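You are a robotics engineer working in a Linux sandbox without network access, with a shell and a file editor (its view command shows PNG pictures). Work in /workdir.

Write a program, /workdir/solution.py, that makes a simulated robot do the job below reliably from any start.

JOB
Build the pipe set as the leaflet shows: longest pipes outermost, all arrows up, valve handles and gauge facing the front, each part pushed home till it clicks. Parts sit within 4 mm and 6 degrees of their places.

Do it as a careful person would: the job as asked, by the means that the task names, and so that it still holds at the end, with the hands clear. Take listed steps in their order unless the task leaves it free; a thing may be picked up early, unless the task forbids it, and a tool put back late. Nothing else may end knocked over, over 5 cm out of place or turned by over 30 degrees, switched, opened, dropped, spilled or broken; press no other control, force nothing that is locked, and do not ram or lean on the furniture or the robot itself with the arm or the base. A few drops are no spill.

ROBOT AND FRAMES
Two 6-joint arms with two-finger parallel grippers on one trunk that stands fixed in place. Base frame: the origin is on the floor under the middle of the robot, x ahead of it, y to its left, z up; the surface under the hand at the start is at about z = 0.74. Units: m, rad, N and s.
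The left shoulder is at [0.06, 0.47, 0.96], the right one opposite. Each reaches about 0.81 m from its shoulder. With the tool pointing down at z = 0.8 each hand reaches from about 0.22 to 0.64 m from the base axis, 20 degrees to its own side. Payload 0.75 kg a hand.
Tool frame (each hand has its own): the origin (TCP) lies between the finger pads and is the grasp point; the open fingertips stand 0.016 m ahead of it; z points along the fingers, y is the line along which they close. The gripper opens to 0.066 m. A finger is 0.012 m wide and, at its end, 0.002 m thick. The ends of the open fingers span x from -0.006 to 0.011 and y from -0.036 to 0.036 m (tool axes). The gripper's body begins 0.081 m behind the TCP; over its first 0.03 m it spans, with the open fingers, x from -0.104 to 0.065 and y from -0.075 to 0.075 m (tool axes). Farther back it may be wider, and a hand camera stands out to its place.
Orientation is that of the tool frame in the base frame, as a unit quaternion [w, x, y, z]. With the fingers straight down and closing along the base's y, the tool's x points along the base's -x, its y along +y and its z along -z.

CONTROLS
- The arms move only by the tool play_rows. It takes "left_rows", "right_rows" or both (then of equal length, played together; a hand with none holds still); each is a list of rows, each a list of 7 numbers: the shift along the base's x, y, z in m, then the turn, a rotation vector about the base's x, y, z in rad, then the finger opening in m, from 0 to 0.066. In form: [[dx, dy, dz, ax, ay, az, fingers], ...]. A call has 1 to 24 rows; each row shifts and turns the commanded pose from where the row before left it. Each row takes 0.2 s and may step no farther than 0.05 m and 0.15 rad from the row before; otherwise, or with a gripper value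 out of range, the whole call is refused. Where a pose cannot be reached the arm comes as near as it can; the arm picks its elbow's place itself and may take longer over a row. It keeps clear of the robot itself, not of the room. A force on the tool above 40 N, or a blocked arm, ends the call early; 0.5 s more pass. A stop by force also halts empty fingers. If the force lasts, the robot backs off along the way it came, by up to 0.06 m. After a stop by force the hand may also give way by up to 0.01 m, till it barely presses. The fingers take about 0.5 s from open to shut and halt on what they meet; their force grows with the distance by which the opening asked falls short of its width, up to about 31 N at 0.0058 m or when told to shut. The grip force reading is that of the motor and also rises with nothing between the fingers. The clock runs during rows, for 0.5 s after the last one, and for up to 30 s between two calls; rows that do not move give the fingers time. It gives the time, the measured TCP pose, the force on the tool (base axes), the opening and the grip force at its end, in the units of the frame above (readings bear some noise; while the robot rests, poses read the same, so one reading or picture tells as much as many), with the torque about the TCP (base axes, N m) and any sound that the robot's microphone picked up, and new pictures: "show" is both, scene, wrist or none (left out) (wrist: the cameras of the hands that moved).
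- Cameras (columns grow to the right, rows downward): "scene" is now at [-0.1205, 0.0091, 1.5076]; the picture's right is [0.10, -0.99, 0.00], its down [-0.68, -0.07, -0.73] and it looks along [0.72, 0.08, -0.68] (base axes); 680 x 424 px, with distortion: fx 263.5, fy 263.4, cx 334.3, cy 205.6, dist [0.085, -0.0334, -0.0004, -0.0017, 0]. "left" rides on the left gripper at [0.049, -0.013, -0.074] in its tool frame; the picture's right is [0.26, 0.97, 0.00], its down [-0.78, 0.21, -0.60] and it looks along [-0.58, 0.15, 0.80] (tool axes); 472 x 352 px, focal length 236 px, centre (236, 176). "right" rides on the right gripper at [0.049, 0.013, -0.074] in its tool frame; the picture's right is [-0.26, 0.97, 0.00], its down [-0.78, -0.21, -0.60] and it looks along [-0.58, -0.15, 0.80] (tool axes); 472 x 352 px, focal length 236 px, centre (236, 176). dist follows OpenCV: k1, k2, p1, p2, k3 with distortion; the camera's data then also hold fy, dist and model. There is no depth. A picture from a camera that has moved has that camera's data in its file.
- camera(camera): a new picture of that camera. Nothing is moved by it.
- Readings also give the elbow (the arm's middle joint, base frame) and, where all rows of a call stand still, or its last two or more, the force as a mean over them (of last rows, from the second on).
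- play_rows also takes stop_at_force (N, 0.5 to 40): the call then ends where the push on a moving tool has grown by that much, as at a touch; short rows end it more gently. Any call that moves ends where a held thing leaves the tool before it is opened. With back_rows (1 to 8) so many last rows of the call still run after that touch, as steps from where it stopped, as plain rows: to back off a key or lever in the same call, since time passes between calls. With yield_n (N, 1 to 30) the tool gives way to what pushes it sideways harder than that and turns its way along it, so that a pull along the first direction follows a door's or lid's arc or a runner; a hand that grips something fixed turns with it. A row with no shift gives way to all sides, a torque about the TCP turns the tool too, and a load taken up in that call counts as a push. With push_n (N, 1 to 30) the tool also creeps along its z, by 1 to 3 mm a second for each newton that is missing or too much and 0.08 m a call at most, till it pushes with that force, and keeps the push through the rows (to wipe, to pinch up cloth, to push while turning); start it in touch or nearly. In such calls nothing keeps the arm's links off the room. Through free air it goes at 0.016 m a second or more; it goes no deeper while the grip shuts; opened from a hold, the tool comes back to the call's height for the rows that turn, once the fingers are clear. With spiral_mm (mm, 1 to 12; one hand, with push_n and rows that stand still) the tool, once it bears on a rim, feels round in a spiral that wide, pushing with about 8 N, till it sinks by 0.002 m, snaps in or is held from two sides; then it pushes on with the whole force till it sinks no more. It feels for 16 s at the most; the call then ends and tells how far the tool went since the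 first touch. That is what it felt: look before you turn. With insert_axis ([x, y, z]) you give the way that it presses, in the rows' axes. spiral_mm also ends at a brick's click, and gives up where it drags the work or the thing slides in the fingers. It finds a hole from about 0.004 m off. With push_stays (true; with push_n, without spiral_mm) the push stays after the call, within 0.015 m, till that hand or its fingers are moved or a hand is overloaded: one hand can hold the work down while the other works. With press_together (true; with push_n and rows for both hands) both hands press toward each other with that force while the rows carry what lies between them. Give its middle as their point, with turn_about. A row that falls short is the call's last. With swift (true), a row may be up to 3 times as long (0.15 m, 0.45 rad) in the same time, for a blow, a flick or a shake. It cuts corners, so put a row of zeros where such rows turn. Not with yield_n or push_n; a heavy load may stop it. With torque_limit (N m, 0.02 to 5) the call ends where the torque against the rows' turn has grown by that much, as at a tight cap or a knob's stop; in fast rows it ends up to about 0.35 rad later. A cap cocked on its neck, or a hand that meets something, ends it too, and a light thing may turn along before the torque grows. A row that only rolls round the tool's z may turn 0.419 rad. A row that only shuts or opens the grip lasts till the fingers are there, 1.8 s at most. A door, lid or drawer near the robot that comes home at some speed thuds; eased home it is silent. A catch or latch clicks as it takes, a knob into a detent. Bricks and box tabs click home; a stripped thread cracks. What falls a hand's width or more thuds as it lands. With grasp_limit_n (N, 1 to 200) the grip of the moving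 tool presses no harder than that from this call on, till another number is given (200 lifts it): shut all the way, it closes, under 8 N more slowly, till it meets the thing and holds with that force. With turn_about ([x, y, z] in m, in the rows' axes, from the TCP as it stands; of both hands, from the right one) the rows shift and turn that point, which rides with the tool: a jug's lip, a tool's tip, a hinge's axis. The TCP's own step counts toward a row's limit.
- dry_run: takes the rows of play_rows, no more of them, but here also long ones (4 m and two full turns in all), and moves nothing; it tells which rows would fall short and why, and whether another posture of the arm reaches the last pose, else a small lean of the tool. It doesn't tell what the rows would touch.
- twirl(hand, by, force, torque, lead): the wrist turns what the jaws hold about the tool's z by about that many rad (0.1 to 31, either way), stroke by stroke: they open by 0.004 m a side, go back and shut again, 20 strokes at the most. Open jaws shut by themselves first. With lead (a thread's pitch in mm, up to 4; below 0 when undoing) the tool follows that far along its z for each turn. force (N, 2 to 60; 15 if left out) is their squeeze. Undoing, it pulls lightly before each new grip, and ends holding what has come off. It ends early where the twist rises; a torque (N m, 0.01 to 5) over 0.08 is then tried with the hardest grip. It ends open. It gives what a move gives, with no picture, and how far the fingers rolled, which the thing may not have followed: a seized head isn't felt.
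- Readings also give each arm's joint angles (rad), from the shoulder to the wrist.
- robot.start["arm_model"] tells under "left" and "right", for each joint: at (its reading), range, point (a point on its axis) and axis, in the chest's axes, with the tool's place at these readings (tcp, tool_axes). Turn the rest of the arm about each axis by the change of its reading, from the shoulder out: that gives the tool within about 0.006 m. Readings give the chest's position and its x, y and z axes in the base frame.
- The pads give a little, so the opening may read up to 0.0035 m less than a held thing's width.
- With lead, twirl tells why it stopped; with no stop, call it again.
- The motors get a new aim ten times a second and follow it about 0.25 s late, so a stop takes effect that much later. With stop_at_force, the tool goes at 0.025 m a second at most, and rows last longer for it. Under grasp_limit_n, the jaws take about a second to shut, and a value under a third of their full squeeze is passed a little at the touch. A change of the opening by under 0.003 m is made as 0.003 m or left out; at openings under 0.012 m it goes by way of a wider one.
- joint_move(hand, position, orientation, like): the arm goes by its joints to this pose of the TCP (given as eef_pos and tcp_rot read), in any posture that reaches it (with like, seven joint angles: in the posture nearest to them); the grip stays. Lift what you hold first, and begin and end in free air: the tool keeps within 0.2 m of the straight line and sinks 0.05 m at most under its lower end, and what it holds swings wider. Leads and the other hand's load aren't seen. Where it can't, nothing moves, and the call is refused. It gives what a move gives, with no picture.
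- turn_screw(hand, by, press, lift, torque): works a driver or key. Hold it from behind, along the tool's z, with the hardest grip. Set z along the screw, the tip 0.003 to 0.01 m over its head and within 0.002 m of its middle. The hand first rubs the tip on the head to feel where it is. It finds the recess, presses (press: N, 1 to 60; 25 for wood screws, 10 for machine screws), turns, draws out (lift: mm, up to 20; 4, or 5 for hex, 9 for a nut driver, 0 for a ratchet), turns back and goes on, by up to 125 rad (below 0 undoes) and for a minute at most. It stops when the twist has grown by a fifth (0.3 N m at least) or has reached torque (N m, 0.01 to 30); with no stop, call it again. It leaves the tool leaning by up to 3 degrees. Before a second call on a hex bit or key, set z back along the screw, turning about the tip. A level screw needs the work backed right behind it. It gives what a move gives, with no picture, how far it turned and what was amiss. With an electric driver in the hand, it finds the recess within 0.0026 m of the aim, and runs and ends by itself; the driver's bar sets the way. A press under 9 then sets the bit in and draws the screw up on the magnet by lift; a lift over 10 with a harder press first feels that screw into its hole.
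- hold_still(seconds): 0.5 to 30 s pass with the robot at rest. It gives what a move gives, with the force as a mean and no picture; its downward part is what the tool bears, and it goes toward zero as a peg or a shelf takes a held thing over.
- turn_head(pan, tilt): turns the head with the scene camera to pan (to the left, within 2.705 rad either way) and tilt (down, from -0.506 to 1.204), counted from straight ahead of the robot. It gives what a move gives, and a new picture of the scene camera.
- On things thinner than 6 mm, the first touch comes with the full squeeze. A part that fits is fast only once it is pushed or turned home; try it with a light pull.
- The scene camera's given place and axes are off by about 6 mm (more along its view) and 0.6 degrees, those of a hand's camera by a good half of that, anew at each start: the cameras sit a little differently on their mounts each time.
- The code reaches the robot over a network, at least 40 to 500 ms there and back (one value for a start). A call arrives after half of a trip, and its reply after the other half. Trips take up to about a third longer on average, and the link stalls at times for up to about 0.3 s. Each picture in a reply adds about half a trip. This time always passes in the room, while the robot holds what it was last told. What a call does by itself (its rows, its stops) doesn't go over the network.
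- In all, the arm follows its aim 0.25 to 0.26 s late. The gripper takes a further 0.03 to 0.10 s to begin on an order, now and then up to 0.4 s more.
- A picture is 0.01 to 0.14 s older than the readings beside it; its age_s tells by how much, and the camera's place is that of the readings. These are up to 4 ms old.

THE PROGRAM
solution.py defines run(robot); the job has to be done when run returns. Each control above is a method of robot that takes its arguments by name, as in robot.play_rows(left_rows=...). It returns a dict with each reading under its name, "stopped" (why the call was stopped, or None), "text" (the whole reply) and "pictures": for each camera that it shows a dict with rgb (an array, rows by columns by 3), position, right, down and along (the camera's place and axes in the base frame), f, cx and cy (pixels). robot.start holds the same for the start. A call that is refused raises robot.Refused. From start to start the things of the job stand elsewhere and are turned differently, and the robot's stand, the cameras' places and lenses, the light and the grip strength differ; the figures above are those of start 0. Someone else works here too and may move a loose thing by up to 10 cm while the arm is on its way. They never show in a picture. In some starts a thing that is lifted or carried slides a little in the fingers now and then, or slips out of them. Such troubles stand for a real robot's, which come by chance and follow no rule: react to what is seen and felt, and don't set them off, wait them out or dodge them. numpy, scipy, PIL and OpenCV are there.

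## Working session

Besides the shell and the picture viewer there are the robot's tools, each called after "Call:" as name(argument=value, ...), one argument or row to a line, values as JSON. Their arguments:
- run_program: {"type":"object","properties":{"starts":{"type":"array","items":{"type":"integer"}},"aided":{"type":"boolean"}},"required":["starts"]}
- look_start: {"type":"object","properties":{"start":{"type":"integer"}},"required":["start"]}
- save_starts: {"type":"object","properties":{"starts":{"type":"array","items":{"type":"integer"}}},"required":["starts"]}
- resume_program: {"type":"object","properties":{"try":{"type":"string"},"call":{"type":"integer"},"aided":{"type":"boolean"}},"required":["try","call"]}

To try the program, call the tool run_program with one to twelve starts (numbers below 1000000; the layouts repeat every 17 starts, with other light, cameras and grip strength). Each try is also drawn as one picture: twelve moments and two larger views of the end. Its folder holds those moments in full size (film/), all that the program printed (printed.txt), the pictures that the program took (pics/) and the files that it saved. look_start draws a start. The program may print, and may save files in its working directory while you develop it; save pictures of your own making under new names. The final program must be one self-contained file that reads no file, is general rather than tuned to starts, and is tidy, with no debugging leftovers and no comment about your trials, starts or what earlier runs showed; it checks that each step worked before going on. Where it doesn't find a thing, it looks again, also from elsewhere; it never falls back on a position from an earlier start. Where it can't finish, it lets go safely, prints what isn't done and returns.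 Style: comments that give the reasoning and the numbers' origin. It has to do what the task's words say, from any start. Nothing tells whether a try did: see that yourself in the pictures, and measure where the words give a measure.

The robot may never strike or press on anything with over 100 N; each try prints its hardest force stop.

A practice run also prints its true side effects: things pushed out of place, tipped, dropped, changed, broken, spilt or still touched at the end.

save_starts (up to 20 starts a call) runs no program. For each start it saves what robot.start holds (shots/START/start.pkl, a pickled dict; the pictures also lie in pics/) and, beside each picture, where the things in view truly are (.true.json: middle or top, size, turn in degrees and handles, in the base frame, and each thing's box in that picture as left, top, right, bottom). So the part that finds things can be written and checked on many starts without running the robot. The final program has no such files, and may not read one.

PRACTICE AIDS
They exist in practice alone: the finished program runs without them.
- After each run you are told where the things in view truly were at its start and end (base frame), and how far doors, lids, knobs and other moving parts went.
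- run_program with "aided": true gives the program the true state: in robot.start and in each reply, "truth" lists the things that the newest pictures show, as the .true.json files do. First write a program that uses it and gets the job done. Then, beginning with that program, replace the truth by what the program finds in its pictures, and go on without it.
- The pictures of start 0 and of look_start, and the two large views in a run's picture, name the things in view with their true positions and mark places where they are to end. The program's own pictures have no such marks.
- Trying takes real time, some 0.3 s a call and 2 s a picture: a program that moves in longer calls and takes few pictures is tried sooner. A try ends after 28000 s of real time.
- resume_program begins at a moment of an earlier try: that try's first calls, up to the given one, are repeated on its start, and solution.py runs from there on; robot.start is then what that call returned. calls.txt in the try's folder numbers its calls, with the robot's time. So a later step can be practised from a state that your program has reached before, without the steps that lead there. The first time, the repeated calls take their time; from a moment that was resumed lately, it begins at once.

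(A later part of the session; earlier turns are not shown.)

```bash
cd /workdir/dev; sed -n 270,520p s/pa_work.py; cat s/pb_job.py
```

```text
        for arm in self.arms:
            if arm.held and arm.width < EMPTY:
                part, arm.held, self.focus = arm.held, None, arm.held.centre()
                part.parent, part.local = self.table, None
        for arm in self.arms:
            if not arm.held and arm.opening <= PRESSING_OPENING:
                self.set_opening(arm, max(arm.release, arm.width + 0.012))
            if arm.way_out is not None:
                self.back_off(arm)


# ----------------------------------------------------------------------------------------------
# Deciding what to do next.
# ----------------------------------------------------------------------------------------------

HARD = 2.8           # a pick that costs more has little room for the hand, or is at the end of the arm's reach
SOCKET_REACH = 0.68  # farther from a shoulder, the hand must be too level to hold a cover taken from the table
SLIDE = leave([200, 200, 0], [0, 0, 25])


class Fitter(Hands):
    def __init__(self, robot):
        self.board, holders, self.parts = pipe_set()
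        super().__init__(robot, [self.board, *holders, *self.parts])
        self.unsure = False  # whether the scene has to be looked at again before going on
        self.cleared = []    # the pairs of a part and a neighbour that has been moved for its sake
        self.board_steps = 0

    @property
    def loose(self):
        return [part for part in self.parts if part.parent is self.table and part.local is not None]

    @contextmanager
    def supposing(self, places):
        """For the time being, have things in other places: {thing: (parent, pose there)}."""
        before = {thing: (thing.parent, thing.local) for thing in places}
        try:
            for thing, place in places.items():
                thing.parent, thing.local = place
            yield
        finally:
            for thing, place in before.items():
                thing.parent, thing.local = place

    def free_spots(self, part):
        """Places on the near side of the table with room for a part and a hand, well spread."""
        points = np.vstack([self.strange, *(apply(t.pose(), t.shape.points[::3]) for t in self.scene if t is not part)])
        grid = np.mgrid[0.27:0.48:0.02, -0.45:0.45:0.02].reshape(2, -1).T
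        gap = tree_of(points[:, :2]).query(grid)[0] - norm(part.shape.points[:, :2]).max()
        worth, spots = np.where(gap > 0.02, np.minimum(gap, 0.07) - 0.08 * abs(grid[:, 1]) + 1, 0), []
        while worth.any() and len(spots) < 10:
            spots.append(np.r_[grid[worth.argmax()], 0])
            worth[norm(grid - spots[-1][:2]) < 0.08] = 0
        return spots

    def rise(self, part):
        """How far a part must be lifted to come free; one that has dropped onto its seat has the farthest to go."""
        on_seat = norm(miss(part)[:2]) < 0.01 and abs(miss(part)[2]) < part.travel
        return max(LIFT, on_seat * (part.travel + HOVER - miss(part)[2]))

    def next_move(self, part, aside, daring=0):
        # Straight to its seat if that is easy; else by way of standing it up; else by way of laying it down, too.
        turns = spin(2, TURNS[::3])
        stages = [([], 0), (turns if part.front else turns[:1], 0), (turns @ spin(0, np.resize([-1, 1], 8) * np.pi / 2), 0)]
        if part.parent in self.arms:  # whatever the grip, fingers that point down can let go just over the table
            stages.append((tool_axes(TURNS[::3], 0) @ part.local[:3, :3], 0.012))
        for brush in np.array([0, 2, 4, 6]) * MM:
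            spaces = [self.space(arm, [part], [], brush) for arm in self.arms]
            rests = [part.pose(), part.base.pose() @ part.seat]
            for ways, gap in stages[aside:]:
                for spot, R in itertools.product(self.free_spots(part) if len(ways) else [], ways):
                    rests.append(self.table.local @ pose(spot + Z * (gap - (part.shape.points @ R[2]).min()), R))
                rises = np.r_[self.rise(part), part.travel + HOVER, [LIFT] * (len(rests) - 2)]
                planner = Planner(spaces, part, np.array(rests), rises, daring)
                if not planner.holder and np.isinf(planner.picking_cost()):
                    break
                move = planner.best_move(aside)
                if move.cost < (np.inf if len(ways) else SET_DOWN_COST + 3):
                    LOG('    brush', brush / MM) if brush else 0  #D
                    return move
        raise Trouble("neither hand can take the %s to its place" % part.name)

    def difficulty(self, part, without=(), margin=0):
        """What it costs to pick the part up, were those things not there; up to twice what counts as hard."""
        spaces = [self.space(arm, [part, *without], [], -margin) for arm in self.arms]
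        return min(Planner(spaces, part, np.array([part.pose()] * 2), np.array([LIFT] * 2)).picking_cost(), 2 * HARD)

    def in_the_way(self, part):
        """A loose neighbour that makes it hard to pick the part up, and is itself easier to take."""
        cost = self.difficulty(part)
        for other in sorted(self.loose, key=lambda p: norm(p.centre() - part.centre()))[1:4] if cost > HARD else ():
            if (part, other) not in self.cleared and max(self.difficulty(part, [other]), self.difficulty(other)) < cost - 1:
                self.cleared.append((part, other))
                return other

    def better_board_place(self):
        """Where the board should go if a socket is out of reach or it bars the way to a part.

        Gives that pose, or None if it may stay, and the loose parts that are in its way.
        """
        board, now = self.board, self.board.pose()
        barred = [part for part in self.loose if self.difficulty(part, self.loose) > 1.8 * HARD
                  and self.difficulty(part, [*self.loose, board]) < 1.8 * HARD]
        twists = np.vstack([np.zeros(6), RNG.uniform(-1, 1, (4000, 6)) * RNG.uniform(0, 1, (4000, 1)) * SLIDE])
        places = moved(now, twists, now[:3, 3])
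        sockets = apply(places, [part.seat[:3, 3] for part in self.parts if part.base is board])
        reach = np.min([norm((sockets - shoulder)[..., :2]) for shoulder in SHOULDER.values()], 0).max(1)
        if not barred and reach[0] < SOCKET_REACH + 0.01:
            return None, []
        others = {t: apply(t.pose(), t.shape.points) for t in self.scene if board not in t.lineage()} | {None: self.strange}
        outlines = [p[thinned(p * [1, 1, 0], 8 * MM)] for p in others.values()]

        def gaps(twist):
            """The gap between the board, moved by that much, and each other thing, seen from above."""
            back = inv(moved(now, twist, now[:3, 3]))
            return np.array([(abs(apply(back, p)[:, :2]) - BOARD_HALF).max(1).min(initial=1) for p in outlines])

        least, tried = np.minimum(gaps(twists[0]) - MM, 8 * MM), []
        costs = 100 * np.maximum(reach - SOCKET_REACH, 0) + norm(twists * [8, 8, 0, 0, 0, 2])
        for k in np.argsort(costs + bool(barred) * RNG.uniform(0, 3, len(costs)) * (costs > costs[0])):
            sweep = np.array([gaps(share * twists[k]) for share in (0.25, 0.5, 0.75, 1)])
            struck = (sweep < least).any(0)
            in_way = list(itertools.compress(others, struck))
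            if set(in_way) <= set(self.loose) - set(barred):
                with self.supposing({board: (None, places[k])}):
                    picks = sum(self.difficulty(part, self.loose, 6 * MM) for part in barred)  # it won't land exactly
                tried.append((costs[k] + picks + np.exp(-sweep[-1, ~struck] / 0.015).sum() + len(in_way), k, in_way))
            if len(tried) > 80:
                break
        _, k, in_way = min(tried)
        LOG('  board', [p.name for p in barred], reach[0], np.array([t[0] for t in sorted(tried)[:4]]), twists[k] / leave(1, 1), reach[k], [p.name for p in in_way])  #D
        return places[k] if k else None, in_way

    def slide_board(self, goal):
        """Draw the board over the table by one of its inner sockets."""
        board, self.focus = self.board, self.board.centre()
        spaces = [self.space(arm, [board], []) for arm in self.arms]
        move = Planner(spaces, board, np.array([board.pose(), goal, goal]), np.zeros(3)).best_move(aside=True)
        if np.isinf(move.cost):
            raise Trouble("neither hand can slide the board")
        arm = move.arm
        LOG('BOARD slide', arm.side, move.cost)  #D
        self.go(arm, joints_for(arm.side, move.place @ move.grip @ BACK), move.opening)
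        self.grasp(board, move, RESTING)
        try:
            self.straight(arm, goal @ move.grip, speed=0.008)
            LOG('    slid', twist_between(arm.T, goal @ move.grip) / leave(1, 1), arm.force)  #D
        finally:
            self.let_go(arm, self.table, board.pose())
        self.unsure, self.focus = True, board.centre()

    def put_straight(self):
        """Undo what the last fit bent to suit one arm."""
        T = self.board.local
        self.board.local = pose(T[:3, 3] * [1, 1, 0], spin(2, np.arctan2(T[1, 0], T[0, 0])))
        for done in (part for part in self.parts if part.parent is part.base):
            done.local = done.seat

    def persist(self, step, *details):
        """Repeat a step till it tells that it is done. It is given the number of troubles that it has had."""
        troubles = 0
        for _ in range(30):
            try:
                if self.board.local is not None:
                    self.put_straight()
                CHECK(self)  #D
                if self.unsure and self.scene:
                    self.recover()
                    self.search(self.focus)
                self.unsure = False
                if step(troubles, *details):
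                    return
            except Trouble as trouble:
                LOG('TROUBLE', trouble)  #D
                self.unsure, troubles = True, troubles + 1
                for arm in self.arms:
                    arm.fumbles += 1
                if troubles > 7:
                    raise
                print("Looking again: %s." % trouble)
        raise Trouble("the work goes round in circles")

    def begin(self, troubles):
        """Survey the table; what is not found then is searched for."""
        if not self.scene:
            self.take_in(self.survey())
        self.unsure = len(self.scene) < len(self.things)
        return not self.unsure

    def place_board(self, troubles):
        """One step of bringing the board to where it leaves room and is within reach. After six it stays as it is."""
        goal, in_way = self.better_board_place()
        self.board_steps += 1
        if goal is None or self.board_steps > 6:
            return True
        for part in in_way:
            self.persist(self.advance, part, True)
        if not in_way:
            self.slide_board(goal)
        return False

    def sort_out(self):
        """Before anything is built, see to it that each part can be taken when its turn comes."""
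        # Of two covers of one colour, the one nearer to the outer pipe goes there.
        for inner, outer in itertools.combinations(self.parts, 2):
            if inner.shape is outer.shape:
                with self.supposing({outer.base: (self.board, outer.base.seat)}):
                    if norm(inner.centre() - outer.base.centre()) < norm(outer.centre() - outer.base.centre()):
                        inner.local, outer.local = outer.local, inner.local
        for k, part in enumerate(self.parts):
            with self.supposing({done: (done.base, done.seat) for done in self.parts[:k]}):
                later = self.difficulty(part, self.loose)
            if later > HARD and self.difficulty(part, self.loose) < later - 0.5:
                self.persist(self.advance, part, True)

    def advance(self, troubles, part, aside=False):
        """One move of a part towards its seat, or aside to a free spot. Tells whether it has got there."""
        if part.parent is part.base:
            return True
        if part.parent is self.table:
            self.focus = part.centre()
            self.inspect(part)
            neighbour = not aside and self.in_the_way(part)
            if neighbour:
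                self.persist(self.advance, neighbour, True)
                return False
        # A grip that has failed twice is given up: the part is set down and taken anew.
        move = self.next_move(part, aside or part.parent in self.arms and part.parent.fumbles == 2, 0.4 * troubles)
        T = move.place @ move.grip  #D
        LOG(part.name.upper(), 'ASIDE' * aside, move.kind, move.arm.side, move.cost, 'pitch', round(np.degrees(np.arctan2(-T[2, 0], -T[2, 2]))), 'at', apply(move.grip, [.003, 0, .004]) / MM, 'q', joints_for(move.arm.side, T))  #D
        self.focus = move.place[:3, 3]
        getattr(self, move.kind)(part, move)
        return aside and move.kind == "set_down"

    def build(self):
        self.persist(self.begin)
        self.persist(self.place_board)
        self.sort_out()
        for part in self.parts:
            self.persist(self.advance, part)

    def withdraw(self):
        """Put down what is still held, and take both hands away from the work."""
        for arm in 4 * self.arms:  # a round that finds nothing left to do moves nothing
            with suppress(Trouble):
                self.recover()
                if arm.held:
                    self.set_down(arm.held, self.next_move(arm.held, aside=True))
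                self.park(arm)
# ----------------------------------------------------------------------------------------------
# The job.
# ----------------------------------------------------------------------------------------------

NUT, WAIST = 29.4, 22  # across a fitting's ribbed nut, and across its body
COVER_FOOT = 22.5        # where a cover comes to rest, counted from the foot of its pipe
ROUND_Z, ROUND_X = spin(2, TURNS) @ Y, spin(0, TURNS) @ Y


def on_axis(lines, *rows):
    """Sites to grip on a part's own axis, from rows of height, width and cost."""
    return [((0, 0, height), lines, width, cost) for height, width, cost in rows]


def pipe(name, length, body, tape, base, seat):
    # The tape of the shortest pipes is in their middle, so only its arrows tell which end is up.
    arrows = dict(flip=Y, signs=((-9, 9), (-9, 9), (length - 39.5, length - 33)))
    shape = Shape(pipe_solids(length, body, tape), **arrows if length < 90 else dict(twins=[np.pi * Y]))
    # Held near its middle, a pipe does not swing in the fingers.
    sites = on_axis([Y], *((h, 2 * PIPE_RADIUS, ((h - 0.6 * length) / 35) ** 2) for h in range(length - 12, 20, -11)))
    return Part(name, shape, tape, sites=sites, base=base, seat=pose(np.array(seat) * MM))


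def top_of(thing):
    """Where, on its axis, the next part's foot comes to lie: a socket's depth below its top."""
    return np.array([0, 0, round(2 * thing.shape.centre[2] / MM) - DEPTH])


def pipe_set():
    """The board, the two holders, and the parts in the leaflet's order."""
    board = Part("board", Shape(board_solids(), [np.pi * Z]), front=True, flat=True,
                 sites=[((x, RUN_Y, RUN_Z + BEND - 18), ROUND_Z, NUT, 0) for x in (-PITCH / 2, PITCH / 2)])
    holders = [Thing("pipe stand", Shape(pipe_stand_solids()), flat=True),
               Thing("peg board", Shape(peg_board_solids(), [np.pi * Z]), flat=True)]

    def fitting(name, shape, key, base, sites, **more):
        return Part(name, shape, key, sites=sites, base=base, seat=pose(top_of(base) * MM), crown=2 * shape.centre * Z, **more)

    risers = [pipe(name, length, body, tape, board, (x * PITCH, RUN_Y, RUN_Z + BEND - DEPTH))
              for name, length, body, tape, x in (
                  ("red taped copper pipe", 94, COPPER, RED, -0.5), ("blue taped copper pipe", 82, COPPER, BLUE, 0.5),
                  ("long copper pipe", 118, COPPER, RED, -1.5), ("long plastic pipe", 118, WHITE, BLUE, 1.5))]
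    rings = {colour: Shape(cover_solids(colour), [np.pi * Y]) for colour in (RED, BLUE)}
    covers = [Part("collet cover on the " + riser.name, rings[riser.key], riser.key,
                   sites=on_axis([Y], (6, 29, 0), (8, 29, 0.2)), base=riser, seat=pose(COVER_FOOT * MM * Z),
                   travel=(top_of(riser)[2] + DEPTH - COVER_FOOT) * MM) for riser in risers]
    rolls = [a * DEG * Z for a in (-90, -60, -30, 30, 60, 90)]
    # Nuts are best held high, so that pads that slide in a push stay on them.
    body = on_axis(ROUND_Z, (16, NUT, 1.3), (20, NUT, 0.3), (38, WAIST, 0), (57, NUT, 1), (62, NUT, 0.2))
    body += [((0, -6.3, 38), [Y, -Y], 35.3, 1.5)]
    valves = [fitting(name, Shape(valve_solids(riser.key), rolls, Y), riser.key, riser, body, front=True, wings=[-Y])
              for name, riser in zip(("red service valve", "blue service valve"), risers)]
    check = fitting("check valve", Shape(check_valve_solids(), flip=Y, signs=((-13, 13), (-13, 13), (42, 49))),
                    YELLOW, risers[2], on_axis([Y], (20, NUT, 0.3), (41, 25.2, 0), (68, NUT, 0.3)))
    # Held by its flat faces, the gauge squares up to the fingers.
    dial = Shape(gauge_solids(), rolls[1:], Z, ((-12, 12), (-14, -12), (65, 89)))
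    sites = [((0, -1, height), [Y, -Y], 25, 0) for height in (70, 84)] + on_axis(ROUND_Z, (20, NUT, 1.5), (38, 22, 2.5))
    gauge = fitting("gauge", dial, YELLOW, risers[3], sites, front=True, wings=[X, -X])
    uppers = [pipe("red taped plastic pipe", 82, WHITE, RED, valves[0], top_of(valves[0])),
              pipe("blue taped plastic pipe", 94, WHITE, BLUE, valves[1], top_of(valves[1]))]
    plug = fitting("blanking plug", Shape(plug_solids(), [np.pi * Y]), GREY, check,
                   on_axis([Y], (38, 20, 0), (42, 20, 0.2), (16, 15, 0.5)) + on_axis([Z, -Z], (24, 48, 2)))
    # It is the red end of the link that clicks, and of a push on the blue half that end gets little.
    nuts = [((side * x, 0, z), lines, NUT, cost + 2 * (side > 0)) for side in (-1, 1)
            for x, z, lines, cost in ((23, BEND, ROUND_X, 0), (17, BEND, ROUND_X, 0.8), (45, 12, ROUND_Z, 2))]
    bridge = fitting("test link", Shape(bridge_solids()), RED, uppers[0], nuts, front=True)
    bridge.seat[0, 3], bridge.crown[0] = PITCH / 2 * MM, -25 * MM
    return board, holders, [*risers, *covers, *valves, check, gauge, *uppers, plug, bridge]


def run(robot):
    fitter = Fitter(robot)
    try:
        fitter.build()
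    except Trouble as trouble:
        print("Stopped: %s." % trouble)
    finally:
        fitter.withdraw()
    for part in fitter.parts:
        if part.parent is not part.base:
            print("Not done: the %s is not fitted." % part.name)
        elif part.off is not None and (norm(part.off[:3]) > 4 * MM or norm(part.off[3:]) > 6 * DEG):
            print("In doubt: the %s clicked, but looks %.0f mm and %.0f degrees off."
                  % (part.name, norm(part.off[:3]) / MM, norm(part.off[3:]) / DEG))
    print("%d of %d parts have clicked home." % (sum(p.parent is p.base for p in fitter.parts), len(fitter.parts)))
```

```bash
cd /workdir/dev; cat s/p3_arms.py s/p7_space.py
```

```text
# ----------------------------------------------------------------------------------------------
# The arms. Paths are planned in true joint angles and sent as rows that make up for the joints'
# offsets, sag and friction.
# ----------------------------------------------------------------------------------------------

WIDE, EMPTY = 0.066, 0.005  # finger openings; no part is thinner than 13 mm
# Fitted to where the joints come to rest after moves in free air. A joint stops short of its aim
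# by its sag and by its band of friction; the second rows are per N m of the arm's own weight on it.
# The bands are taken on the low side, so that corrections close in rather than swing.
SAG = np.array([(0, -3, -3.5, -1, -0.5, 0), (0, -2.4, -1.2, -12.5, -11.6, -8.9)]) * 1e-3
BAND = np.array([(4.2, 1.5, 6, 1.5, 1, 3), (0, 1.35, 0, 2, 0, 0)]) * 1e-3
STIFFNESS = np.array([90, 205, 215, 40, 95, 20])  # N m / rad
# The most that is planned for one row: two thirds of the limits, which leaves room for the above.
ROW_SHIFT, ROW_TURN = 0.034, 0.11


class Trouble(Exception):
    """A step did not go as planned; the caller looks again and tries anew."""


def from_quaternion(q):
    return Rotation.from_quat(np.roll(q, -1)).as_matrix()


def twist_between(A, B):
    """Shift and turn, in base axes, that take pose A to pose B."""
    return np.concatenate([B[..., :3, 3] - A[..., :3, 3],
                           rotvec(B[..., :3, :3] @ np.swapaxes(A[..., :3, :3], -1, -2))], -1)


def lag(side, q, going=0):
    """How far each joint's aim must lie from q, for joints that are going up (1), down (-1) or neither."""
    origins, axes, T = chain(side, q)
    # Rough masses of the upper arm, the forearm and the hand, and how many joints bear each.
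    lumps = ((0.8, origins[1:3].mean(0), 2), (0.7, origins[2:4].mean(0), 3), (0.9, apply(T, (-0.015, 0, -0.12)), 6))
    weight = sum((np.cross(at - origins, -9.8 * mass * Z) * axes).sum(1) * (np.arange(6) < n) for mass, at, n in lumps)
    return SAG[0] + SAG[1] * weight + going * (BAND[0] + BAND[1] * abs(weight))


class Arm:
    def __init__(self, side, reply):
        self.side = side
        self.signs = np.array([-1, 1, 1, -1, 1, -1]) if side == "left" else np.ones(6)  # it reads mirrored
        self.errors = np.zeros(12)  # of the six joint readings, then of the camera's mount
        self.opening, self.held, self.palette = WIDE, None, Palette()
        self.release = WIDE  # the opening that lets go of what it holds
        self.fumbles = 0     # the troubles since it last took hold of something
        self.way_out = None  # while it is in a tight spot: the pose to which it backs off
        self.read(reply)
        picture = reply["pictures"][side]
        axes = rot(rotvec(np.column_stack([picture[k] for k in ("right", "down", "along")])))
        self.mount = inv(tool_pose(side, self.reading)) @ pose(picture["position"], axes)
        self.assume(self.reading + lag(side, self.q))

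    def read(self, reply):
        q = np.delete(reply[self.side + "_joint angles"], 2) * self.signs
        T = pose(reply[self.side + "_eef_pos"], from_quaternion(reply[self.side + "_tcp_rot"]))
        # The angles are rounded to 1 mrad but the position to 0.1 mm, so that sharpens them.
        weight = 1 / np.repeat([1e-4, 1e-3, 5e-4], [3, 3, 6])
        A = np.vstack([jacobian(self.side, q), np.eye(6)]) * weight[:, None]
        b = np.r_[twist_between(tool_pose(self.side, q), T), np.zeros(6)] * weight
        self.reading = q + np.linalg.lstsq(A, b, rcond=None)[0]
        self.force = np.array(reply.get(self.side + "_mean force", reply[self.side + "_ft_force"]))
        self.torque = np.array(reply[self.side + "_torque"])
        self.width = reply[self.side + "_gripper_width"]
        self.squeeze = reply[self.side + "_gripper_force"]  #D

    @property
    def q(self):
        return self.reading + self.errors[:6]

    @property
    def T(self):
        return tool_pose(self.side, self.q)

    def camera(self):
        """The camera's pose in the tool frame."""
        return moved(self.mount, self.errors[6:], self.mount[:3, 3])

    def assume(self, aim):
        """Take this as the motors' aim, from which the next rows count."""
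        self.aim, self.bias, self.going = aim, np.zeros(6), np.zeros(6)
        self.adrift = False  # whether the aim has been lost track of

    def break_off(self, unplayed, stopped):
        """Work out roughly where the aim is: at the last row that was played or, after a stop, where the torques tell."""
        T = tool_pose(self.side, self.aim)
        for row in np.array(unplayed)[::-1]:
            T = moved(T, -row[:6], T[:3, 3])
        self.aim, self.adrift = joints_for(self.side, T), True
        if stopped:
            self.aim = self.reading + lag(self.side, self.q) - self.give(self.force, self.torque)

    def give(self, force, torque=(0, 0, 0), point=None):
        """How far the joints' aim must lie ahead for the tool to press that hard."""
        return jacobian(self.side, self.q, point).T @ np.r_[force, torque] / STIFFNESS

    def rows_to(self, aim):
        n = 1
        while True:
            T = tool_pose(self.side, np.linspace(self.aim, aim, n + 1))
            steps = twist_between(T[:-1], T[1:])
            if norm(steps[:, :3]).max() < 0.049 and norm(steps[:, 3:]).max() < 0.148:
                self.aim = aim
                return [[*map(float, step), self.opening] for step in steps]
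            n += 1

    def rows_along(self, path, loads=0):
        """Rows through the path's joint angles, each joint aimed ahead in the way that it is going."""
        rows, turned_at = [], self.q
        for q, load in zip(path, np.broadcast_to(loads, np.shape(path))):
            moves = abs(q - turned_at) > 0.7e-3
            self.going = np.where(moves, np.sign(q - turned_at), self.going)
            turned_at = np.where(moves, q, turned_at)
            rows += self.rows_to(q - self.errors[:6] + lag(self.side, q, self.going) + self.bias + load)
        return rows

    def learn(self, wanted):
        """Allow from now on for half of what a move in free air missed by."""
        self.bias = np.clip(self.bias + np.clip(0.5 * (wanted - self.q), -0.004, 0.004), -0.02, 0.02)

    def rest(self, n):
        return [[0, 0, 0, 0, 0, 0, self.opening]] * n

    def line(self, *poses):
        """Joint angles along straight lines from here through the poses."""
        T = [self.T]
        for B in poses:
            A, step = T[-1], twist_between(T[-1], B)
            share = np.linspace(0, 1, int(norm(step[:3]) / 0.005) + 3)[1:, None]
            T += list(moved(A, share * step, A[:3, 3]))
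        Q = joints_for(self.side, np.array(T))
        if leeway(Q[1:]).min() < min(leeway(self.q), 0) - 0.12 or abs(np.diff(Q, axis=0)).max() > 0.6:
            raise Trouble("the %s arm cannot reach along that line" % self.side)
        return Q


def paced(side, Q, row_shift=ROW_SHIFT):
    """One point of a finely divided joint path for each row, easing in and out."""
    T = tool_pose(side, Q)
    steps = twist_between(T[:-1], T[1:])
    rows = np.max([norm(steps[:, :3]) / row_shift, norm(steps[:, 3:]) / ROW_TURN,
                   abs(np.diff(Q, axis=0)).max(1) / 0.16], 0) + 1e-6
    done = np.r_[0, np.cumsum(rows)]
    n = int(np.ceil(done[-1])) + 2
    speed = np.minimum(np.minimum(np.arange(n), np.arange(n)[::-1]) + 1, 3)
    at = np.cumsum(speed) / speed.sum() * done[-1]
    return np.column_stack([np.interp(at, done, column) for column in Q.T])


class Rig:
    """The robot, with the state of both arms."""

    def __init__(self, robot):
        self.robot = robot
        self.arms = [Arm(side, robot.start) for side in SHOULDER]
        self.clicked = False

    def other(self, arm):
        return self.arms[arm is self.arms[0]]

    def note(self, reply):
        for arm in self.arms:
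            arm.read(reply)
        self.clicked |= any(sound in str(reply.get("heard")) for sound in ("snap", "click"))
        LOG('      heard', reply["heard"]) if reply.get("heard") else 0  #D
        return reply

    def play(self, rows, **options):
        """Play rows ({arm: rows}) in as few calls as may be."""
        n = max(map(len, rows.values()))
        rows = {arm: its + arm.rest(n - len(its)) for arm, its in rows.items()}
        for part in np.array_split(np.arange(n), -(-n // 24)):
            begin, end, stopped = part[0], part[-1] + 1, None
            try:
                sent = {arm.side + "_rows": its[begin:end] for arm, its in rows.items()}
                reply = self.note(self.robot.play_rows(**sent, **options))
                stopped, short = reply["stopped"], re.search(r"row (\d+).*short by", reply["text"])
                problem, end = ("a row fell short", begin + int(short[1])) if short else (stopped, end)
            except self.robot.Refused as refusal:
                problem, end = str(refusal), begin
            if any(arm.held and arm.width < EMPTY for arm in self.arms):
                problem = "the part has slipped out"
            if problem:
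                for arm, its in rows.items():
                    arm.break_off(its[end:], stopped)
                raise Trouble(problem)
        return reply

    def follow(self, paths):
        """Move through free air along paced paths ({arm: path})."""
        self.play({arm: arm.rows_along(path) + arm.rest(1) for arm, path in paths.items()})
        for arm, path in paths.items():
            arm.learn(path[-1])

    def straight(self, arm, *poses, speed=0.02):
        self.follow({arm: paced(arm.side, arm.line(*poses), speed)})

    def settle(self, arm, goal):
        """Small moves, till the tool is about as near to its goal as friction allows, or rests on something."""
        for _ in range(3):
            if arm.force[2] > 10:  # in free air, friction makes it read up to 7 N
                return self.relax(arm)
            if norm(goal[:3, 3] - arm.T[:3, 3]) < 1.2 * MM:
                return
            self.follow({arm: np.tile(arm.line(goal)[-1], (3, 1))})

    def relax(self, arm):
        """Aim the motors at where the joints are, so that the tool stops pressing."""
        arm.going = np.zeros(6)
        self.play({arm: arm.rows_along([arm.q]) + arm.rest(1)})

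    def set_opening(self, arm, opening):
        arm.opening = float(np.clip(opening, 0, WIDE))
        self.play({arm: arm.rest(2)})

    def jump(self, arm, q):
        """A joint move. Unlike rows it names a pose outright, so the aim is known exactly after it."""
        aim = q - arm.errors[:6] + lag(arm.side, q)
        T = tool_pose(arm.side, aim)
        try:
            self.note(self.robot.joint_move(
                hand=arm.side, position=T[:3, 3].tolist(), like=np.insert(aim * arm.signs, 2, 0).tolist(),
                orientation=np.roll(Rotation.from_matrix(T[:3, :3]).as_quat(), 1).tolist()))
            arm.assume(aim)
        except self.robot.Refused:
            self.follow({arm: paced(arm.side, np.linspace(arm.q, q, 20))})

    def pictures(self, *arms):
        """Views of these arms' cameras, all from the same moment."""
        reply = self.play({arm: arm.rest(1) for arm in arms}, show="wrist")
        return [View(reply["pictures"][arm.side], arm, self.other(arm)) for arm in arms]
# ----------------------------------------------------------------------------------------------
# Keeping clear. Obstacles are points on surfaces; the arm that moves is a set of balls.
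# ----------------------------------------------------------------------------------------------

PLATFORM_X, PLATFORM_Z = 0.18, 0.83  # the front and the top of the robot's own stand
COLUMN_RADIUS, COLUMN_Z = 0.1, 1.0   # the foot of each arm on it
UNSEEN_X, UNSEEN_Y = 0.3, 0.605      # the survey does not look beside the robot, where a wall may stand
LINK_RADIUS, LINK_CORE = 0.04, 0.025  # round an arm with its motors, and round its bare tubes
BODY_MARGIN = 4 * MM
HAND_SKIN, FINGER_SKIN, LINK_SKIN = (s.points[thinned(s.points, gap * MM)] for s, gap in (
    (Shape(HAND_SOLIDS), 8), (Shape(FINGERS[1]), 3), (Shape(LINK), 15)))


def hand_skin(opening):
    finger = FINGER_SKIN + Y * opening / 2
    return np.vstack([HAND_SKIN, finger, finger * [1, -1, 1]])


def arm_skin(side, q, opening):
    links = [apply(T, LINK_SKIN) for _, T in robot_solids(side, q, opening)[3:]]
    return np.vstack([apply(tool_pose(side, q), hand_skin(opening)), *links])


def hand_balls(T, opening):
    """The balls of the hand's body and of its fingers, each as (centres, radii), for a stack of poses."""
    finger = FINGER_BALLS[:, :3] + np.reshape(opening, (-1, 1, 1)) * Y / 2
    return [(apply(T, BODY_BALLS[:, :3]), BODY_BALLS[:, 3] + BODY_MARGIN),
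            (apply(T, np.concatenate([finger, finger * [1, -1, 1]], 1)), np.tile(FINGER_BALLS[:, 3], 2))]


def tree_of(points):
    return cKDTree(points, leafsize=32, balanced_tree=False)


def room_among(tree, groups, room):
    """Cut down room, one number for each pose, to the gap between its balls and the tree's points."""
    room = room + np.zeros(len(groups[0][0]))
    for centres, radii in groups:
        left = room > -5 * MM  # those that are hopeless already need no more work
        if left.any():
            gaps = tree.query(centres[left], distance_upper_bound=np.max(radii) + room.max())[0] - radii
            room[left] = np.minimum(room[left], gaps.min(1))
    return room


def strange_obstacles(views, table, scene):
    """Points on whatever else stands behind and beside the work: the leaflet, walls, other kits.

    They stand where the pictures show neither table nor a known thing, and reach as high as
    no picture sees past them.
    """
    evidence, step = Evidence(views, table, scene), 0.015
    cells = np.mgrid[0.2:0.95:step, -0.85:0.85:step, TABLE_Z + 0.004:1.15:step].transpose(1, 2, 3, 0)
    clear, strange = np.zeros((2, *cells.shape[:3]), bool)
    for k, (seen, shown) in enumerate(zip(evidence.seen, evidence.shown)):
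        at, visible = evidence.look_up(k, cells)
        bare = cv2.erode(((seen == TABLE) | (seen == shown) & (shown == WOOD)).astype(np.uint8), np.ones((2, 2))) > 0
        clear |= visible & bare[at]
        strange |= visible & ~bare[at] & np.isin(shown[at], (TABLE, OTHER))
    # Near the robot, what is not table is the floor beyond its edge.
    outskirts = (cells[..., 0, 0] > 0.45) | (abs(cells[..., 0, 1]) > 0.57) & (cells[..., 0, 0] > 0.29)
    ground = cv2.morphologyEx((strange[..., 0] & ~clear[..., 0] & outskirts).astype(np.uint8), cv2.MORPH_OPEN, np.ones((3, 3)))
    solid = np.logical_and.accumulate(~clear, 2) & (cv2.dilate(ground, np.ones((2, 2)))[..., None] > 0)
    return cells[solid & ~binary_erosion(solid, border_value=1)]


class Space:
    """All that one arm has to keep clear of. Where nothing else helps, the margins to things shrink by brush."""

    def __init__(self, arm, points, table, brush):
        self.arm, self.tree, self.table, self.brush = arm, tree_of(points), table, brush

    def room(self, Q, opening, load=None, enough=12 * MM):
        """The least gap round the arm, and round the points of its load (tool axes), in each posture."""
        joints, axes, T = chain(self.arm.side, Q)
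        links = np.concatenate([np.linspace(joints[:, k], joints[:, k + 1], 7, axis=1)[:, 1:] for k in (1, 2)], 1)
        bend = joints[:, 2] - UPPER_ARM[0] * unit(np.cross(axes[:, 1], joints[:, 2] - joints[:, 1]))  # behind the elbow
        hand = hand_balls(T, opening) + ([] if load is None else [(apply(T, load), 2 * MM)])
        groups = [*hand, (links, LINK_RADIUS), (bend[:, None], LINK_CORE)]
        # The hand can fold back onto its own arm; the last stretch of the forearm is meant to be near it.
        body, radii = hand[0]
        gaps = [norm(body[:, ::3, None] - links[:, None, :-2]).min(2) - radii[::3] - LINK_CORE]
        for centres, radii in hand:
            off_axis = norm((centres - SHOULDER[self.arm.side])[..., :2])
            gaps.append(np.maximum(off_axis - COLUMN_RADIUS, centres[..., 2] - COLUMN_Z) - radii)
        for centres, radii in groups:
            x, y, z = np.moveaxis(centres, -1, 0)
            height = (centres - self.table[:3, 3]) @ self.table[:3, 2] + 2 * MM  # brushing the table does no harm
            gaps += [gap - radii for gap in (height, np.maximum(x - PLATFORM_X, z - PLATFORM_Z),
                                             np.maximum(x - UNSEEN_X, UNSEEN_Y - abs(y)))]
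        room = np.minimum(enough, np.hstack(gaps).min(1))
        return room_among(self.tree, [(centres, radii - self.brush) for centres, radii in groups], room)

    def route(self, goal, opening, load=None):
        """A paced path from here to the goal: the roomiest that is found, and the slower the tighter it is."""
        for room in np.array([25, 16, 10, 6, 3]) * MM:
            way = self.waypoints(goal, opening, load, room)
            if way is not None:
                return np.vstack([paced(self.arm.side, np.linspace(a, b, 20), 9 * MM + room) for a, b in zip(way, way[1:])])
        raise Trouble("there is no clear way for the %s arm" % self.arm.side)

    def waypoints(self, goal, opening, load, room):
        """Postures from here to the goal, such that straight joint moves between them keep that room.

        The shortest way through random postures is checked leg by leg, and legs that fail are struck off.
        """
        side, ends = self.arm.side, np.array([self.arm.q, goal])
        T, end_room = tool_pose(side, ends), self.room(ends, opening, load, room)

        def spare(Q):
            """The room beyond what is needed. Near both ends it may be as tight as it is there."""
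            away = np.array([norm(apply(tool_pose(side, Q), HAND_CORNERS) - apply(end, HAND_CORNERS)).max(1) for end in T])
            needed = np.minimum((end_room[:, None] - 1.5 * MM + 4 * room * away).min(0), room - 1e-6)
            return self.room(Q, opening, load, room) - needed

        # From either end: up, back along the fingers, towards the shoulder and a little to any side.
        near = T[RNG.integers(2, size=200)]
        ways = [1.2 * Z, -near[:, :3, 2], unit(SHOULDER[side] - near[:, :3, 3]), 0.5 * RNG.normal(size=(200, 3))]
        near[:, :3, 3] += sum(way * RNG.uniform(0, 0.55, (200, 1)) ** 3 for way in ways)
        nodes = joints_for(side, near)
        nodes[120:, 3:] = ends[0, 3:] + RNG.uniform(size=(80, 3)) * (ends[1, 3:] - ends[0, 3:])
        nodes[170:, :3] = posture(self.arm, 0.33, 0.37, 1.08, 0, 0)[:3] + RNG.normal(0, (0.5, 0.25, 0.25), (30, 3))
        nodes = nodes[leeway(nodes) > 0]
        nodes = np.vstack([ends, nodes[spare(nodes) >= 0]])
        lengths = norm((nodes[:, None] - nodes) * JOINT_LEVERS) + 1e-9
        costs, passed = lengths + 0.03, set()
        for _ in range(80):
            before = dijkstra(costs, indices=1, return_predecessors=True)[1]
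            if before[0] < 0:
                break
            way = [0]
            while way[-1] != 1:
                way.append(before[way[-1]])
            for a, b in set(zip(way, way[1:])) - passed:
                Q = np.linspace(nodes[a], nodes[b], int(lengths[a, b] / 0.012) + 5)
                gaps = spare(Q)
                if gaps.min() < 0:
                    # Other legs that pass near the worst posture are likely to fail as well, so they are tried later.
                    off = (nodes - Q[gaps.argmin()]) * JOINT_LEVERS
                    squares = (off ** 2).sum(1)[:, None]
                    ahead = (squares - off @ off.T) / lengths
                    nearest = np.clip(ahead, 0, lengths)
                    costs += 0.2 * np.exp(-(squares - 2 * ahead * nearest + nearest ** 2) / 0.08 ** 2)
                    costs[a, b] = costs[b, a] = np.inf
                    break
                passed.add((a, b))
            else:
                return nodes[way]


HAND_CORNERS = np.array([(0, 0, 16), (-122, 0, -96), (63, 0, -70), (0, 76, -72), (0, -76, -72)]) * MM
JOINT_LEVERS = np.array([0.6, 0.6, 0.45, 0.2, 0.2, 0.13])  # about how far the hand moves for a radian of each joint
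```

```bash
cd /workdir/dev; cat s/p5_fit.py s/p8_world.py
```

```text
# ----------------------------------------------------------------------------------------------
# Things, and fitting their poses to the edges in pictures.
# ----------------------------------------------------------------------------------------------

@dataclass(eq=False)
class Thing:
    name: str
    shape: Shape
    key: int = WOOD           # the colour by which it is looked for
    front: bool = False       # whether its turn about its own z matters
    flat: bool = False        # whether it always lies flat on the table
    local: np.ndarray = None  # the pose in the parent's frame; None while it is not known
    parent: object = None     # the arm that holds it or the thing that it sits in; None: the base
    clues: np.ndarray = None  # what pictures have told so far of which way round it is

    @property
    def middle(self):
        return self.shape.centre if self.shape else 0.4 * X

    def frame(self, view=None):
        """The parent's pose, now or when that picture was taken."""
        if isinstance(self.parent, Arm):
            return view.tools[self.parent] if view else self.parent.T
        return self.parent.pose(view) if self.parent else np.eye(4)

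    def pose(self, view=None):
        return self.frame(view) @ self.local

    def centre(self, view=None):
        return apply(self.pose(view), self.middle)

    def lineage(self):
        return [self] + (self.parent.lineage() if isinstance(self.parent, Thing) else [])

    def attach(self, parent, T=None):
        """Give it another parent, where it is or at the pose T."""
        T = self.pose() if T is None else T
        self.parent = parent
        self.local = inv(self.frame()) @ T


def outline(view, wanted, scene, gap=3):
    """Where the edges of the wanted things should show, about gap pixels apart.

    Gives their points, pixels and normals in the picture, the materials behind and before the
    normals, and the index of their thing in wanted. The rest of the scene may hide them.
    """
    found = [np.zeros((0, 7))]
    for k, thing in enumerate(wanted):
        T, centre = thing.pose(view), thing.centre(view)
        step = gap * norm(centre - view.eye) / view.f
        if angle_between(centre - view.eye, view.T[:3, 2]) < 0.9 + thing.shape.radius / norm(centre - view.eye):
            points, tangents = map(np.vstack, zip(*(s.edges(apply(inv(T), view.eye), step) for s in thing.shape.solids)))
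            found.append(np.c_[apply(T, points), tangents @ T[:3, :3].T, np.full(len(points), k)])
    found = np.vstack(found)
    found = found[view.inside(view.project(found[:, :3]), 3)]
    points, owner, pixels = found[:, :3], found[:, 6].astype(int), view.project(found[:, :3])
    normals = unit(view.project(points + 1e-4 * found[:, 3:6]) - pixels) @ [[0, 1], [-1, 0]]
    # Two rays to each side tell whether this is an edge between two fields of some width.
    solids = [(t.shape.solids, t.pose(view)) for t in [*wanted, *(t for t in scene if t not in wanted)]]
    beside = np.concatenate([pixels + shift * normals for shift in (-0.2, 0.2, -1.2, 1.2)])
    hits = [x.reshape(4, -1) for x in cast(view.eye, view.rays(beside), solids + view.robot)]
    flip = hits[0][1] < hits[0][0]
    normals[flip] *= -1
    depth, material, which = (np.where(flip, x[[1, 0, 3, 2]], x) for x in hits)
    distance, drop = norm(points - view.eye), depth[1] - depth[0]
    good = ((abs(depth[0] - distance) < 2 * MM + 0.012 * distance) & ((material[0] != material[1]) | (drop > 6 * MM))
            & ((which[0] == owner) | (which[1] == owner) & (drop < 2 * MM)) & (material[:2] == material[2:]).all(0))
    return points[good], pixels[good], normals[good], material[0, good], material[1, good], owner[good]


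def edges_near(view, pixels, normals, inner, outer, reach):
    """The three best edges along each normal: how far off each is, and how well it suits (0 to 1)."""
    steps = np.arange(-reach - 2, reach + 7)
    at, image = pixels[:, None] + steps[:, None] * normals[:, None], view.rgb.astype(np.float32)
    tangents = normals[:, None, ::-1] * [1, -1]
    left, mid, right = (cv2.remap(image, (at + k * tangents).astype(np.float32), None, cv2.INTER_LINEAR,
                                  borderMode=cv2.BORDER_REPLICATE) for k in (-1, 0, 1))
    colour = (left + mid + right) / 3
    slope, aslant = norm(colour[:, 2:] - colour[:, :-2]), norm(left - right)[:, 2:-6]
    before, here, after = slope[:, :-6], slope[:, 1:-5], slope[:, 2:-4]
    offset = steps[2:-6] + 0.5 * (before - after) / np.minimum(before - 2 * here + after, -1e-3)
    strength = np.maximum(here - aslant, 0) ** 2 * ((here > before) & (here >= after))
    faint = 2 + 0.1 * colour[:, 2:-6].mean(-1)  # contrast counts in proportion to the brightness
    # The colours should go over from the one material to the other.
    seen = view.arm.palette.likeness(colour)
    inside, outside = (np.take_along_axis(seen, material[:, None, None], 2)[..., 0] for material in (inner, outer))
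    wall = (outer[:, None] == TABLE) * seen[:, -3:, [WHITE, GREY, OTHER]].sum(2).mean(1, keepdims=True)
    lead = (inside * (1 - wall * inside[:, -3:].mean(1, keepdims=True)) - outside)[:, :-4]
    change = np.clip((lead[:, :-4] + lead[:, 1:-3] - lead[:, 3:-1] - lead[:, 4:]) / 3, 0, 1)
    # That tells nothing of white before a white wall. There the outline is the edge beyond which all is calm.
    stir = np.maximum.accumulate(slope[:, ::-1], 1)[:, ::-1][:, 4:-2]
    change = np.maximum(change, 0.8 * wall * np.exp(-(stir / (0.5 * faint + 0.12 * here)) ** 2))
    suits = strength / (strength + faint ** 2) * np.where(inner[:, None] == outer[:, None], 0.15, 0.04 + change)
    best = np.argsort(-suits, 1)[:, :3]
    return np.take_along_axis(offset, best, 1), np.take_along_axis(suits, best, 1)


def leave(shift, turn):
    """How far off a pose may be, in mm and degrees: one number for all axes, or one for each."""
    return np.r_[np.ones(3) * shift * MM, np.ones(3) * turn * DEG]


VIEW_SLACK = leave(0.5, 0.1)  # what is left of a camera's error after calibration


def fit(views, free, scene, reach=8, slack=None, known=None):
    """Move the free things ({thing: leave, in the parent's axes}) till their edges match the views.

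    Each camera may shift a little; one that is given a slack of its own ({view: leave}) stays
    shifted. Given what is known of the arms' errors, those are corrected as well, and known is
    updated. Returns for each thing that moves the number of edge points that were found where
    they should be, and the number that should show.
    """
    wanted, arms = [t for t in scene if any(a in free for a in t.lineage())], sorted(views[0].stood, key=lambda a: a.side)
    first = {t: 6 * k for k, t in enumerate(free)}
    own, errors = 6 * len(free), 24 * (known is not None)
    total, tally, slack = np.zeros(own + errors), {}, slack or {}
    for reach in (reach, 4) if reach > 4 else (reach,):
        seen = []
        for view in views:
            points, pixels, normals, inner, outer, owner = outline(view, wanted, scene)
            if not len(points):
                continue
            # How far an edge moves along its normal when its point moves.
            p = (points - view.eye) @ view.T[:3, :3]
            pull = np.c_[normals, -(normals * p[:, :2]).sum(1) / p[:, 2]] * view.f / p[:, 2:] @ view.T[:3, :3].T
            camera = -np.c_[pull, np.cross(points - view.eye, pull)]
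            camera[np.array([t.parent is view.arm for t in wanted])[owner]] = 0  # what it holds moves with it
            J = np.zeros((len(points), own + errors))
            for k, thing in enumerate(wanted):
                for mover in (a for a in thing.lineage() if a in free):
                    i, R = owner == k, mover.frame(view)[:3, :3]
                    J[i, first[mover]:first[mover] + 6] = np.c_[
                        pull[i] @ R, np.cross(points[i] - mover.centre(view), pull[i]) @ R] * free[mover]
            if errors:
                J[:, own:] = camera @ error_response(arms, view)
            seen.append((view, slack.get(view, VIEW_SLACK), J, camera, owner, inner != outer,
                         *edges_near(view, pixels, normals, inner, outer, reach)))
        prior = np.eye(own + errors)
        if errors:
            prior[own:, own:] = known
        step, shifts, tally = np.zeros(own + errors), np.zeros((len(seen), 6)), np.zeros((len(wanted), 2))
        for blur in [*np.geomspace(reach / 1.5, 0.7, 9), 0.7, 0.7]:
            H, g, backs = prior.copy(), -prior @ total, []
            tally[:] = 0
            for (view, scale, J, camera, owner, clear, offset, suits), shift in zip(seen, shifts):
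                C = camera * scale
                miss = offset - (J @ step + C @ shift)[:, None]
                share = suits * np.exp(-0.5 * (miss / blur) ** 2)
                share /= share.sum(1, keepdims=True) + 0.06
                # Neighbouring points err alike, so each counts as if it were good to two blurs only.
                weight, target = share.sum(1) / (2 * blur) ** 2, (share * offset).sum(1) / (2 * blur) ** 2
                # The camera's own shift is eliminated here and worked out again below.
                loose, link = np.linalg.inv((C.T * weight) @ C + np.eye(6)), (C.T * weight) @ J
                drag = C.T @ target - view.shift * scale / (scale ** 2 + 1e-12)
                H += (J.T * weight) @ J - link.T @ loose @ link
                g += J.T @ target - link.T @ loose @ drag
                backs.append((loose, link, drag))
                np.add.at(tally, owner, np.c_[share.sum(1) * clear, clear])
            step = np.linalg.solve(H, g)
            shifts = [loose @ (drag - link @ step) for loose, link, drag in backs]
        total += step
        for (view, scale, *_), shift in zip(seen, shifts):
            if view in slack:
                view.shift = view.shift + shift * scale
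                view.place()
        for thing, k in first.items():
            thing.local = moved(thing.local, step[k:k + 6] * free[thing], apply(thing.local, thing.middle))
        if errors:
            correct(arms, views, step[own:])
    if errors:
        known[:] = np.linalg.inv(np.linalg.inv(H)[own:, own:])
    return dict(zip(wanted, tally))
# ----------------------------------------------------------------------------------------------
# The scene, and moving and looking about in it.
# ----------------------------------------------------------------------------------------------

# Poses of the left tool (x, y, z, azimuth, pitch) that show all of its half of the table and
# exercise every joint for the calibration; the right arm mirrors them, half a round later.
SURVEY = [(0.45, 0.21, 1.03, 0, 20), (0.40, 0.12, 1.02, -50, -10), (0.33, 0.09, 0.99, -20, -15),
          (0.38, 0.05, 1.03, 30, -15), (0.30, 0.12, 0.95, -15, 15), (0.34, 0.26, 1.02, -10, -15),
          (0.29, 0.30, 0.95, 20, 15), (0.29, 0.48, 0.95, -35, 15), (0.30, 0.51, 1.03, -100, -15),
          (0.41, 0.47, 1.03, -100, -15), (0.40, 0.44, 1.02, -60, -15), (0.41, 0.31, 1.02, 20, -15)]
PARKING = [(0.33, 0.37, 1.04, -25, 15), (0.3, 0.45, 1.09, 0, 25), (0.3, 0.46, 1.2, 0, 50)]
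PATCHES = np.mgrid[0.33:0.6:0.25, -0.45:0.5:0.225].reshape(2, -1).T  # one picture of a search shows about that much
RESTING = leave([3, 3, 0], [0, 0, 1])


def gone(tally, share=0.3):
    """Whether too few of a thing's edges were found. Even white before a white wall shows 0.4 of them."""
    found, due = tally
    return due > 40 and found < share * due


def posture(arm, x, y, z, azimuth, pitch):
    mirror = 1 if arm.side == "left" else -1
    return joints_for(arm.side, pose((x, mirror * y, z), tool_axes(mirror * azimuth * DEG, pitch * DEG)))


class World(Rig):
    def __init__(self, robot, things):
        super().__init__(robot)
        self.things, self.table = things, Thing("table", None, local=pose(Z * TABLE_Z))
        self.strange = np.zeros((0, 3))
        self.focus = np.array([0.42, 0, TABLE_Z])  # where the work goes on, and so where to look after a trouble

    @property
    def scene(self):
        return [t for t in self.things if all(a.local is not None for a in t.lineage())]

    def freedom(self, thing, shift, turn):
        """How far a fit may move a loose thing. One that stands on the bare table cannot lean, and is set straight."""
        if thing.flat:
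            return RESTING
        T = thing.local
        held_up = any((abs(apply(inv(t.local), T[:3, 3])) < t.shape.points.max(0))[:2].all() for t in self.scene if t.flat)
        if held_up or abs(T[2, 2]) < 0.93 or apply(T, thing.shape.points)[:, 2].min() > 8 * MM:
            return leave(shift, turn)
        T = moved(T, np.r_[0, 0, 0, turn_between(T[:3, 2], np.sign(T[2, 2]) * Z)], apply(T, thing.middle))
        thing.local = pose(-Z * apply(T, thing.shape.points)[:, 2].min()) @ T
        return leave([shift, shift, 0.6], [0.2, 0.2, turn])

    def space(self, arm, without=(), others=None, brush=0):
        """What the arm has to keep clear of, with the other arm as it stands or in the given postures."""
        other = self.other(arm)
        points = [apply(t.pose(), t.shape.points) for t in self.scene if t is not arm.held and t not in without]
        points += [arm_skin(other.side, q, other.width) for q in ([other.q] if others is None else others)]
        return Space(arm, np.vstack([self.strange, *points]), self.table.local, brush)

    def go(self, arm, goal, opening=None, park=True):
        """Take a clear way to that posture; first the other arm parks and empty fingers go to the opening."""
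        if arm.adrift:
            self.jump(arm, arm.q)
            LOG('    resync', arm.side, (arm.aim - arm.reading - lag(arm.side, arm.q)) * 1e3)  #D
        if park:
            self.park(self.other(arm), goal)
        load = None
        if arm.held:
            points = apply(arm.held.local, arm.held.shape.points)
            load = points[thinned(points, 8 * MM)]
        elif opening is not None:
            arm.opening = float(opening)
        self.follow({arm: self.space(arm).route(goal, max(arm.width, arm.opening), load)})

    def park(self, arm, others_goal=None):
        """Go to the first parking place that leaves the other arm room, now and at its goal."""
        other, places = self.other(arm), np.array([posture(arm, *place) for place in PARKING])
        space = self.space(arm, others=[other.q] + [others_goal] * (others_goal is not None))
        q = places[space.room(places, WIDE, enough=0.06).argmax()]
        if norm(arm.q - q) > 0.1:
            self.go(arm, q, park=False)

    def viewpoint(self, arm, points, distance, liking, others=None):
        """A posture from which the arm's camera sees the points, and the share that it sees.

        liking(directions to the camera) rates the sides to look from, from 0 to 1.
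        """
        n, middle, camera = 3000, points.mean(0), arm.camera()
        R = tool_axes(RNG.uniform(-np.pi, np.pi, n), RNG.uniform(-0.5, 1.6, n)) @ spin(2, RNG.normal(0, 0.35, n))
        # The picture is clear in its middle, between the fingers, and on the side away from them.
        rays = unit(np.c_[RNG.normal(0, 0.1, n), RNG.uniform(-0.4, 0, n), np.ones(n)])
        reach = distance * RNG.uniform(1, 1.9, n)
        T = pose(middle - (R @ apply(camera, rays * reach[:, None])[..., None])[..., 0], R)
        Q, eyes = joints_for(arm.side, T), apply(T, camera[:3, 3])
        worth = (liking(unit(eyes - middle)) * distance / reach * (leeway(Q) > 0.05)
                 * np.exp(-0.5 * norm((Q - arm.q) * JOINT_LEVERS)))
        order = np.argsort(-worth)[:np.clip(np.count_nonzero(worth), 1, 300)]
        order = order[(self.space(arm, others=others).room(Q[order], WIDE, enough=0.02) > 0.015) & (worth[order] > 0)][:25]
        if not len(order):
            return None, 0
        other, things = self.other(arm), [(t.shape.solids, t.pose()) for t in self.scene]

        def share(k):
            """A point counts as seen if it is a little within or behind a thing, but not behind a hand."""
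            rays, far = unit(points - eyes[k]), norm(points - eyes[k])
            hands = robot_solids(other.side, other.q, other.width) + robot_solids(arm.side, Q[k], WIDE)
            return np.mean((cast(eyes[k], rays, things)[0] > far - 0.02) & (cast(eyes[k], rays, hands)[0] > far))

        seen = np.array([share(k) for k in order])
        best = np.argmax(worth[order] * seen ** 3)
        return Q[order[best]], seen[best]

    def look_at(self, points, distance, count, liking):
        """So many pictures of the points, each from a new side, by the nearest empty hand that can."""
        views, middle = [], points.mean(0)

        def worth(d):
            return liking(d) * np.prod([np.sin(angle_between(d, v.eye - middle)) ** 2 for v in views], 0)

        for arm in sorted(self.arms, key=lambda a: norm(SHOULDER[a.side] - middle)):
            while len(views) < count and not arm.held:
                q, seen = self.viewpoint(arm, points, distance, worth, others=[])
                if seen < 0.4:
                    break
                self.go(arm, q)
                views += self.pictures(arm)
        return views

    def search(self, around):
        """Check the scene round a place; then go on over the table, nearest places first, till nothing is missing."""
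        views, patch = [], 0.08 * ring(1, 0.5) + Z * (TABLE_Z + 0.04)
        for k, spot in enumerate([around[:2], *PATCHES[np.argsort(norm(PATCHES - around[:2]))]]):
            views += self.look_at(patch + np.r_[spot, 0], 0.24, 2 if k else 3, lambda d: d[:, 2] > 0.7)
            if not views:
                continue
            loose = [t for t in self.scene if t.parent is self.table]
            tallies = fit(views, {t: self.freedom(t, 1.5, 2) for t in loose}, self.scene, 6,
                          slack={view: leave(1.5, 0.3) for view in views})
            # What has slid along its own length still shows many of its edges, so all that fits poorly is sought anew.
            doubtful = {t: t.local for t in loose if gone(tallies[t], 0.5)}
            for thing in doubtful:
                thing.local = None
            sought = [t for t in self.things if t.local is None]
            LOG('    search', k, len(views), [(t.name, tallies[t].round() if t in loose else None) for t in sought])  #D
            find(views, self.table, self.scene, sought)
            LOG('      found', [(t.name, t.centre() / MM) for t in sought if t.local is not None])  #D
            missing = [t for t in sought if t.local is None and (t not in doubtful or gone(tallies[t]))]
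            for thing, local in doubtful.items():
                if thing.local is None and (thing.flat or thing not in missing):
                    thing.local = local  # till a board or holder is found, the arms keep clear of where it was
            if not missing:
                return
        raise Trouble("the %s is nowhere to be seen" % missing[0].name)

    def survey(self):
        """Look over the bare table with both hands at once."""
        views = []
        for k in range(len(SURVEY)):
            goals = {arm: posture(arm, *SURVEY[k - lag]) for arm, lag in zip(self.arms, (0, len(SURVEY) // 2))}
            if k:
                self.follow({arm: paced(arm.side, np.linspace(arm.q, q, 20)) for arm, q in goals.items()})
            else:
                for arm in reversed(self.arms):
                    self.jump(arm, goals[arm])
            views += self.pictures(*self.arms)
        return views

    def take_in(self, views):
        """Calibrate the arms and find everything."""
        known = calibrate(self.arms, views)
        find(views, self.table, [], [t for t in self.things if t.flat])
        fit(views, {self.table: leave([0, 0, 3], [0.3, 0.3, 0]), **{t: RESTING for t in self.scene}}, self.scene, 6, known=known)
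        find(views, self.table, self.scene, [t for t in self.things if t.local is None])
        fit(views, {self.table: leave([0, 0, 2], [0.2, 0.2, 0]), **{t: self.freedom(t, 2, 2) for t in self.scene}},
            self.scene, 4, known=known)
        self.strange = strange_obstacles(views, self.table, self.scene)
```

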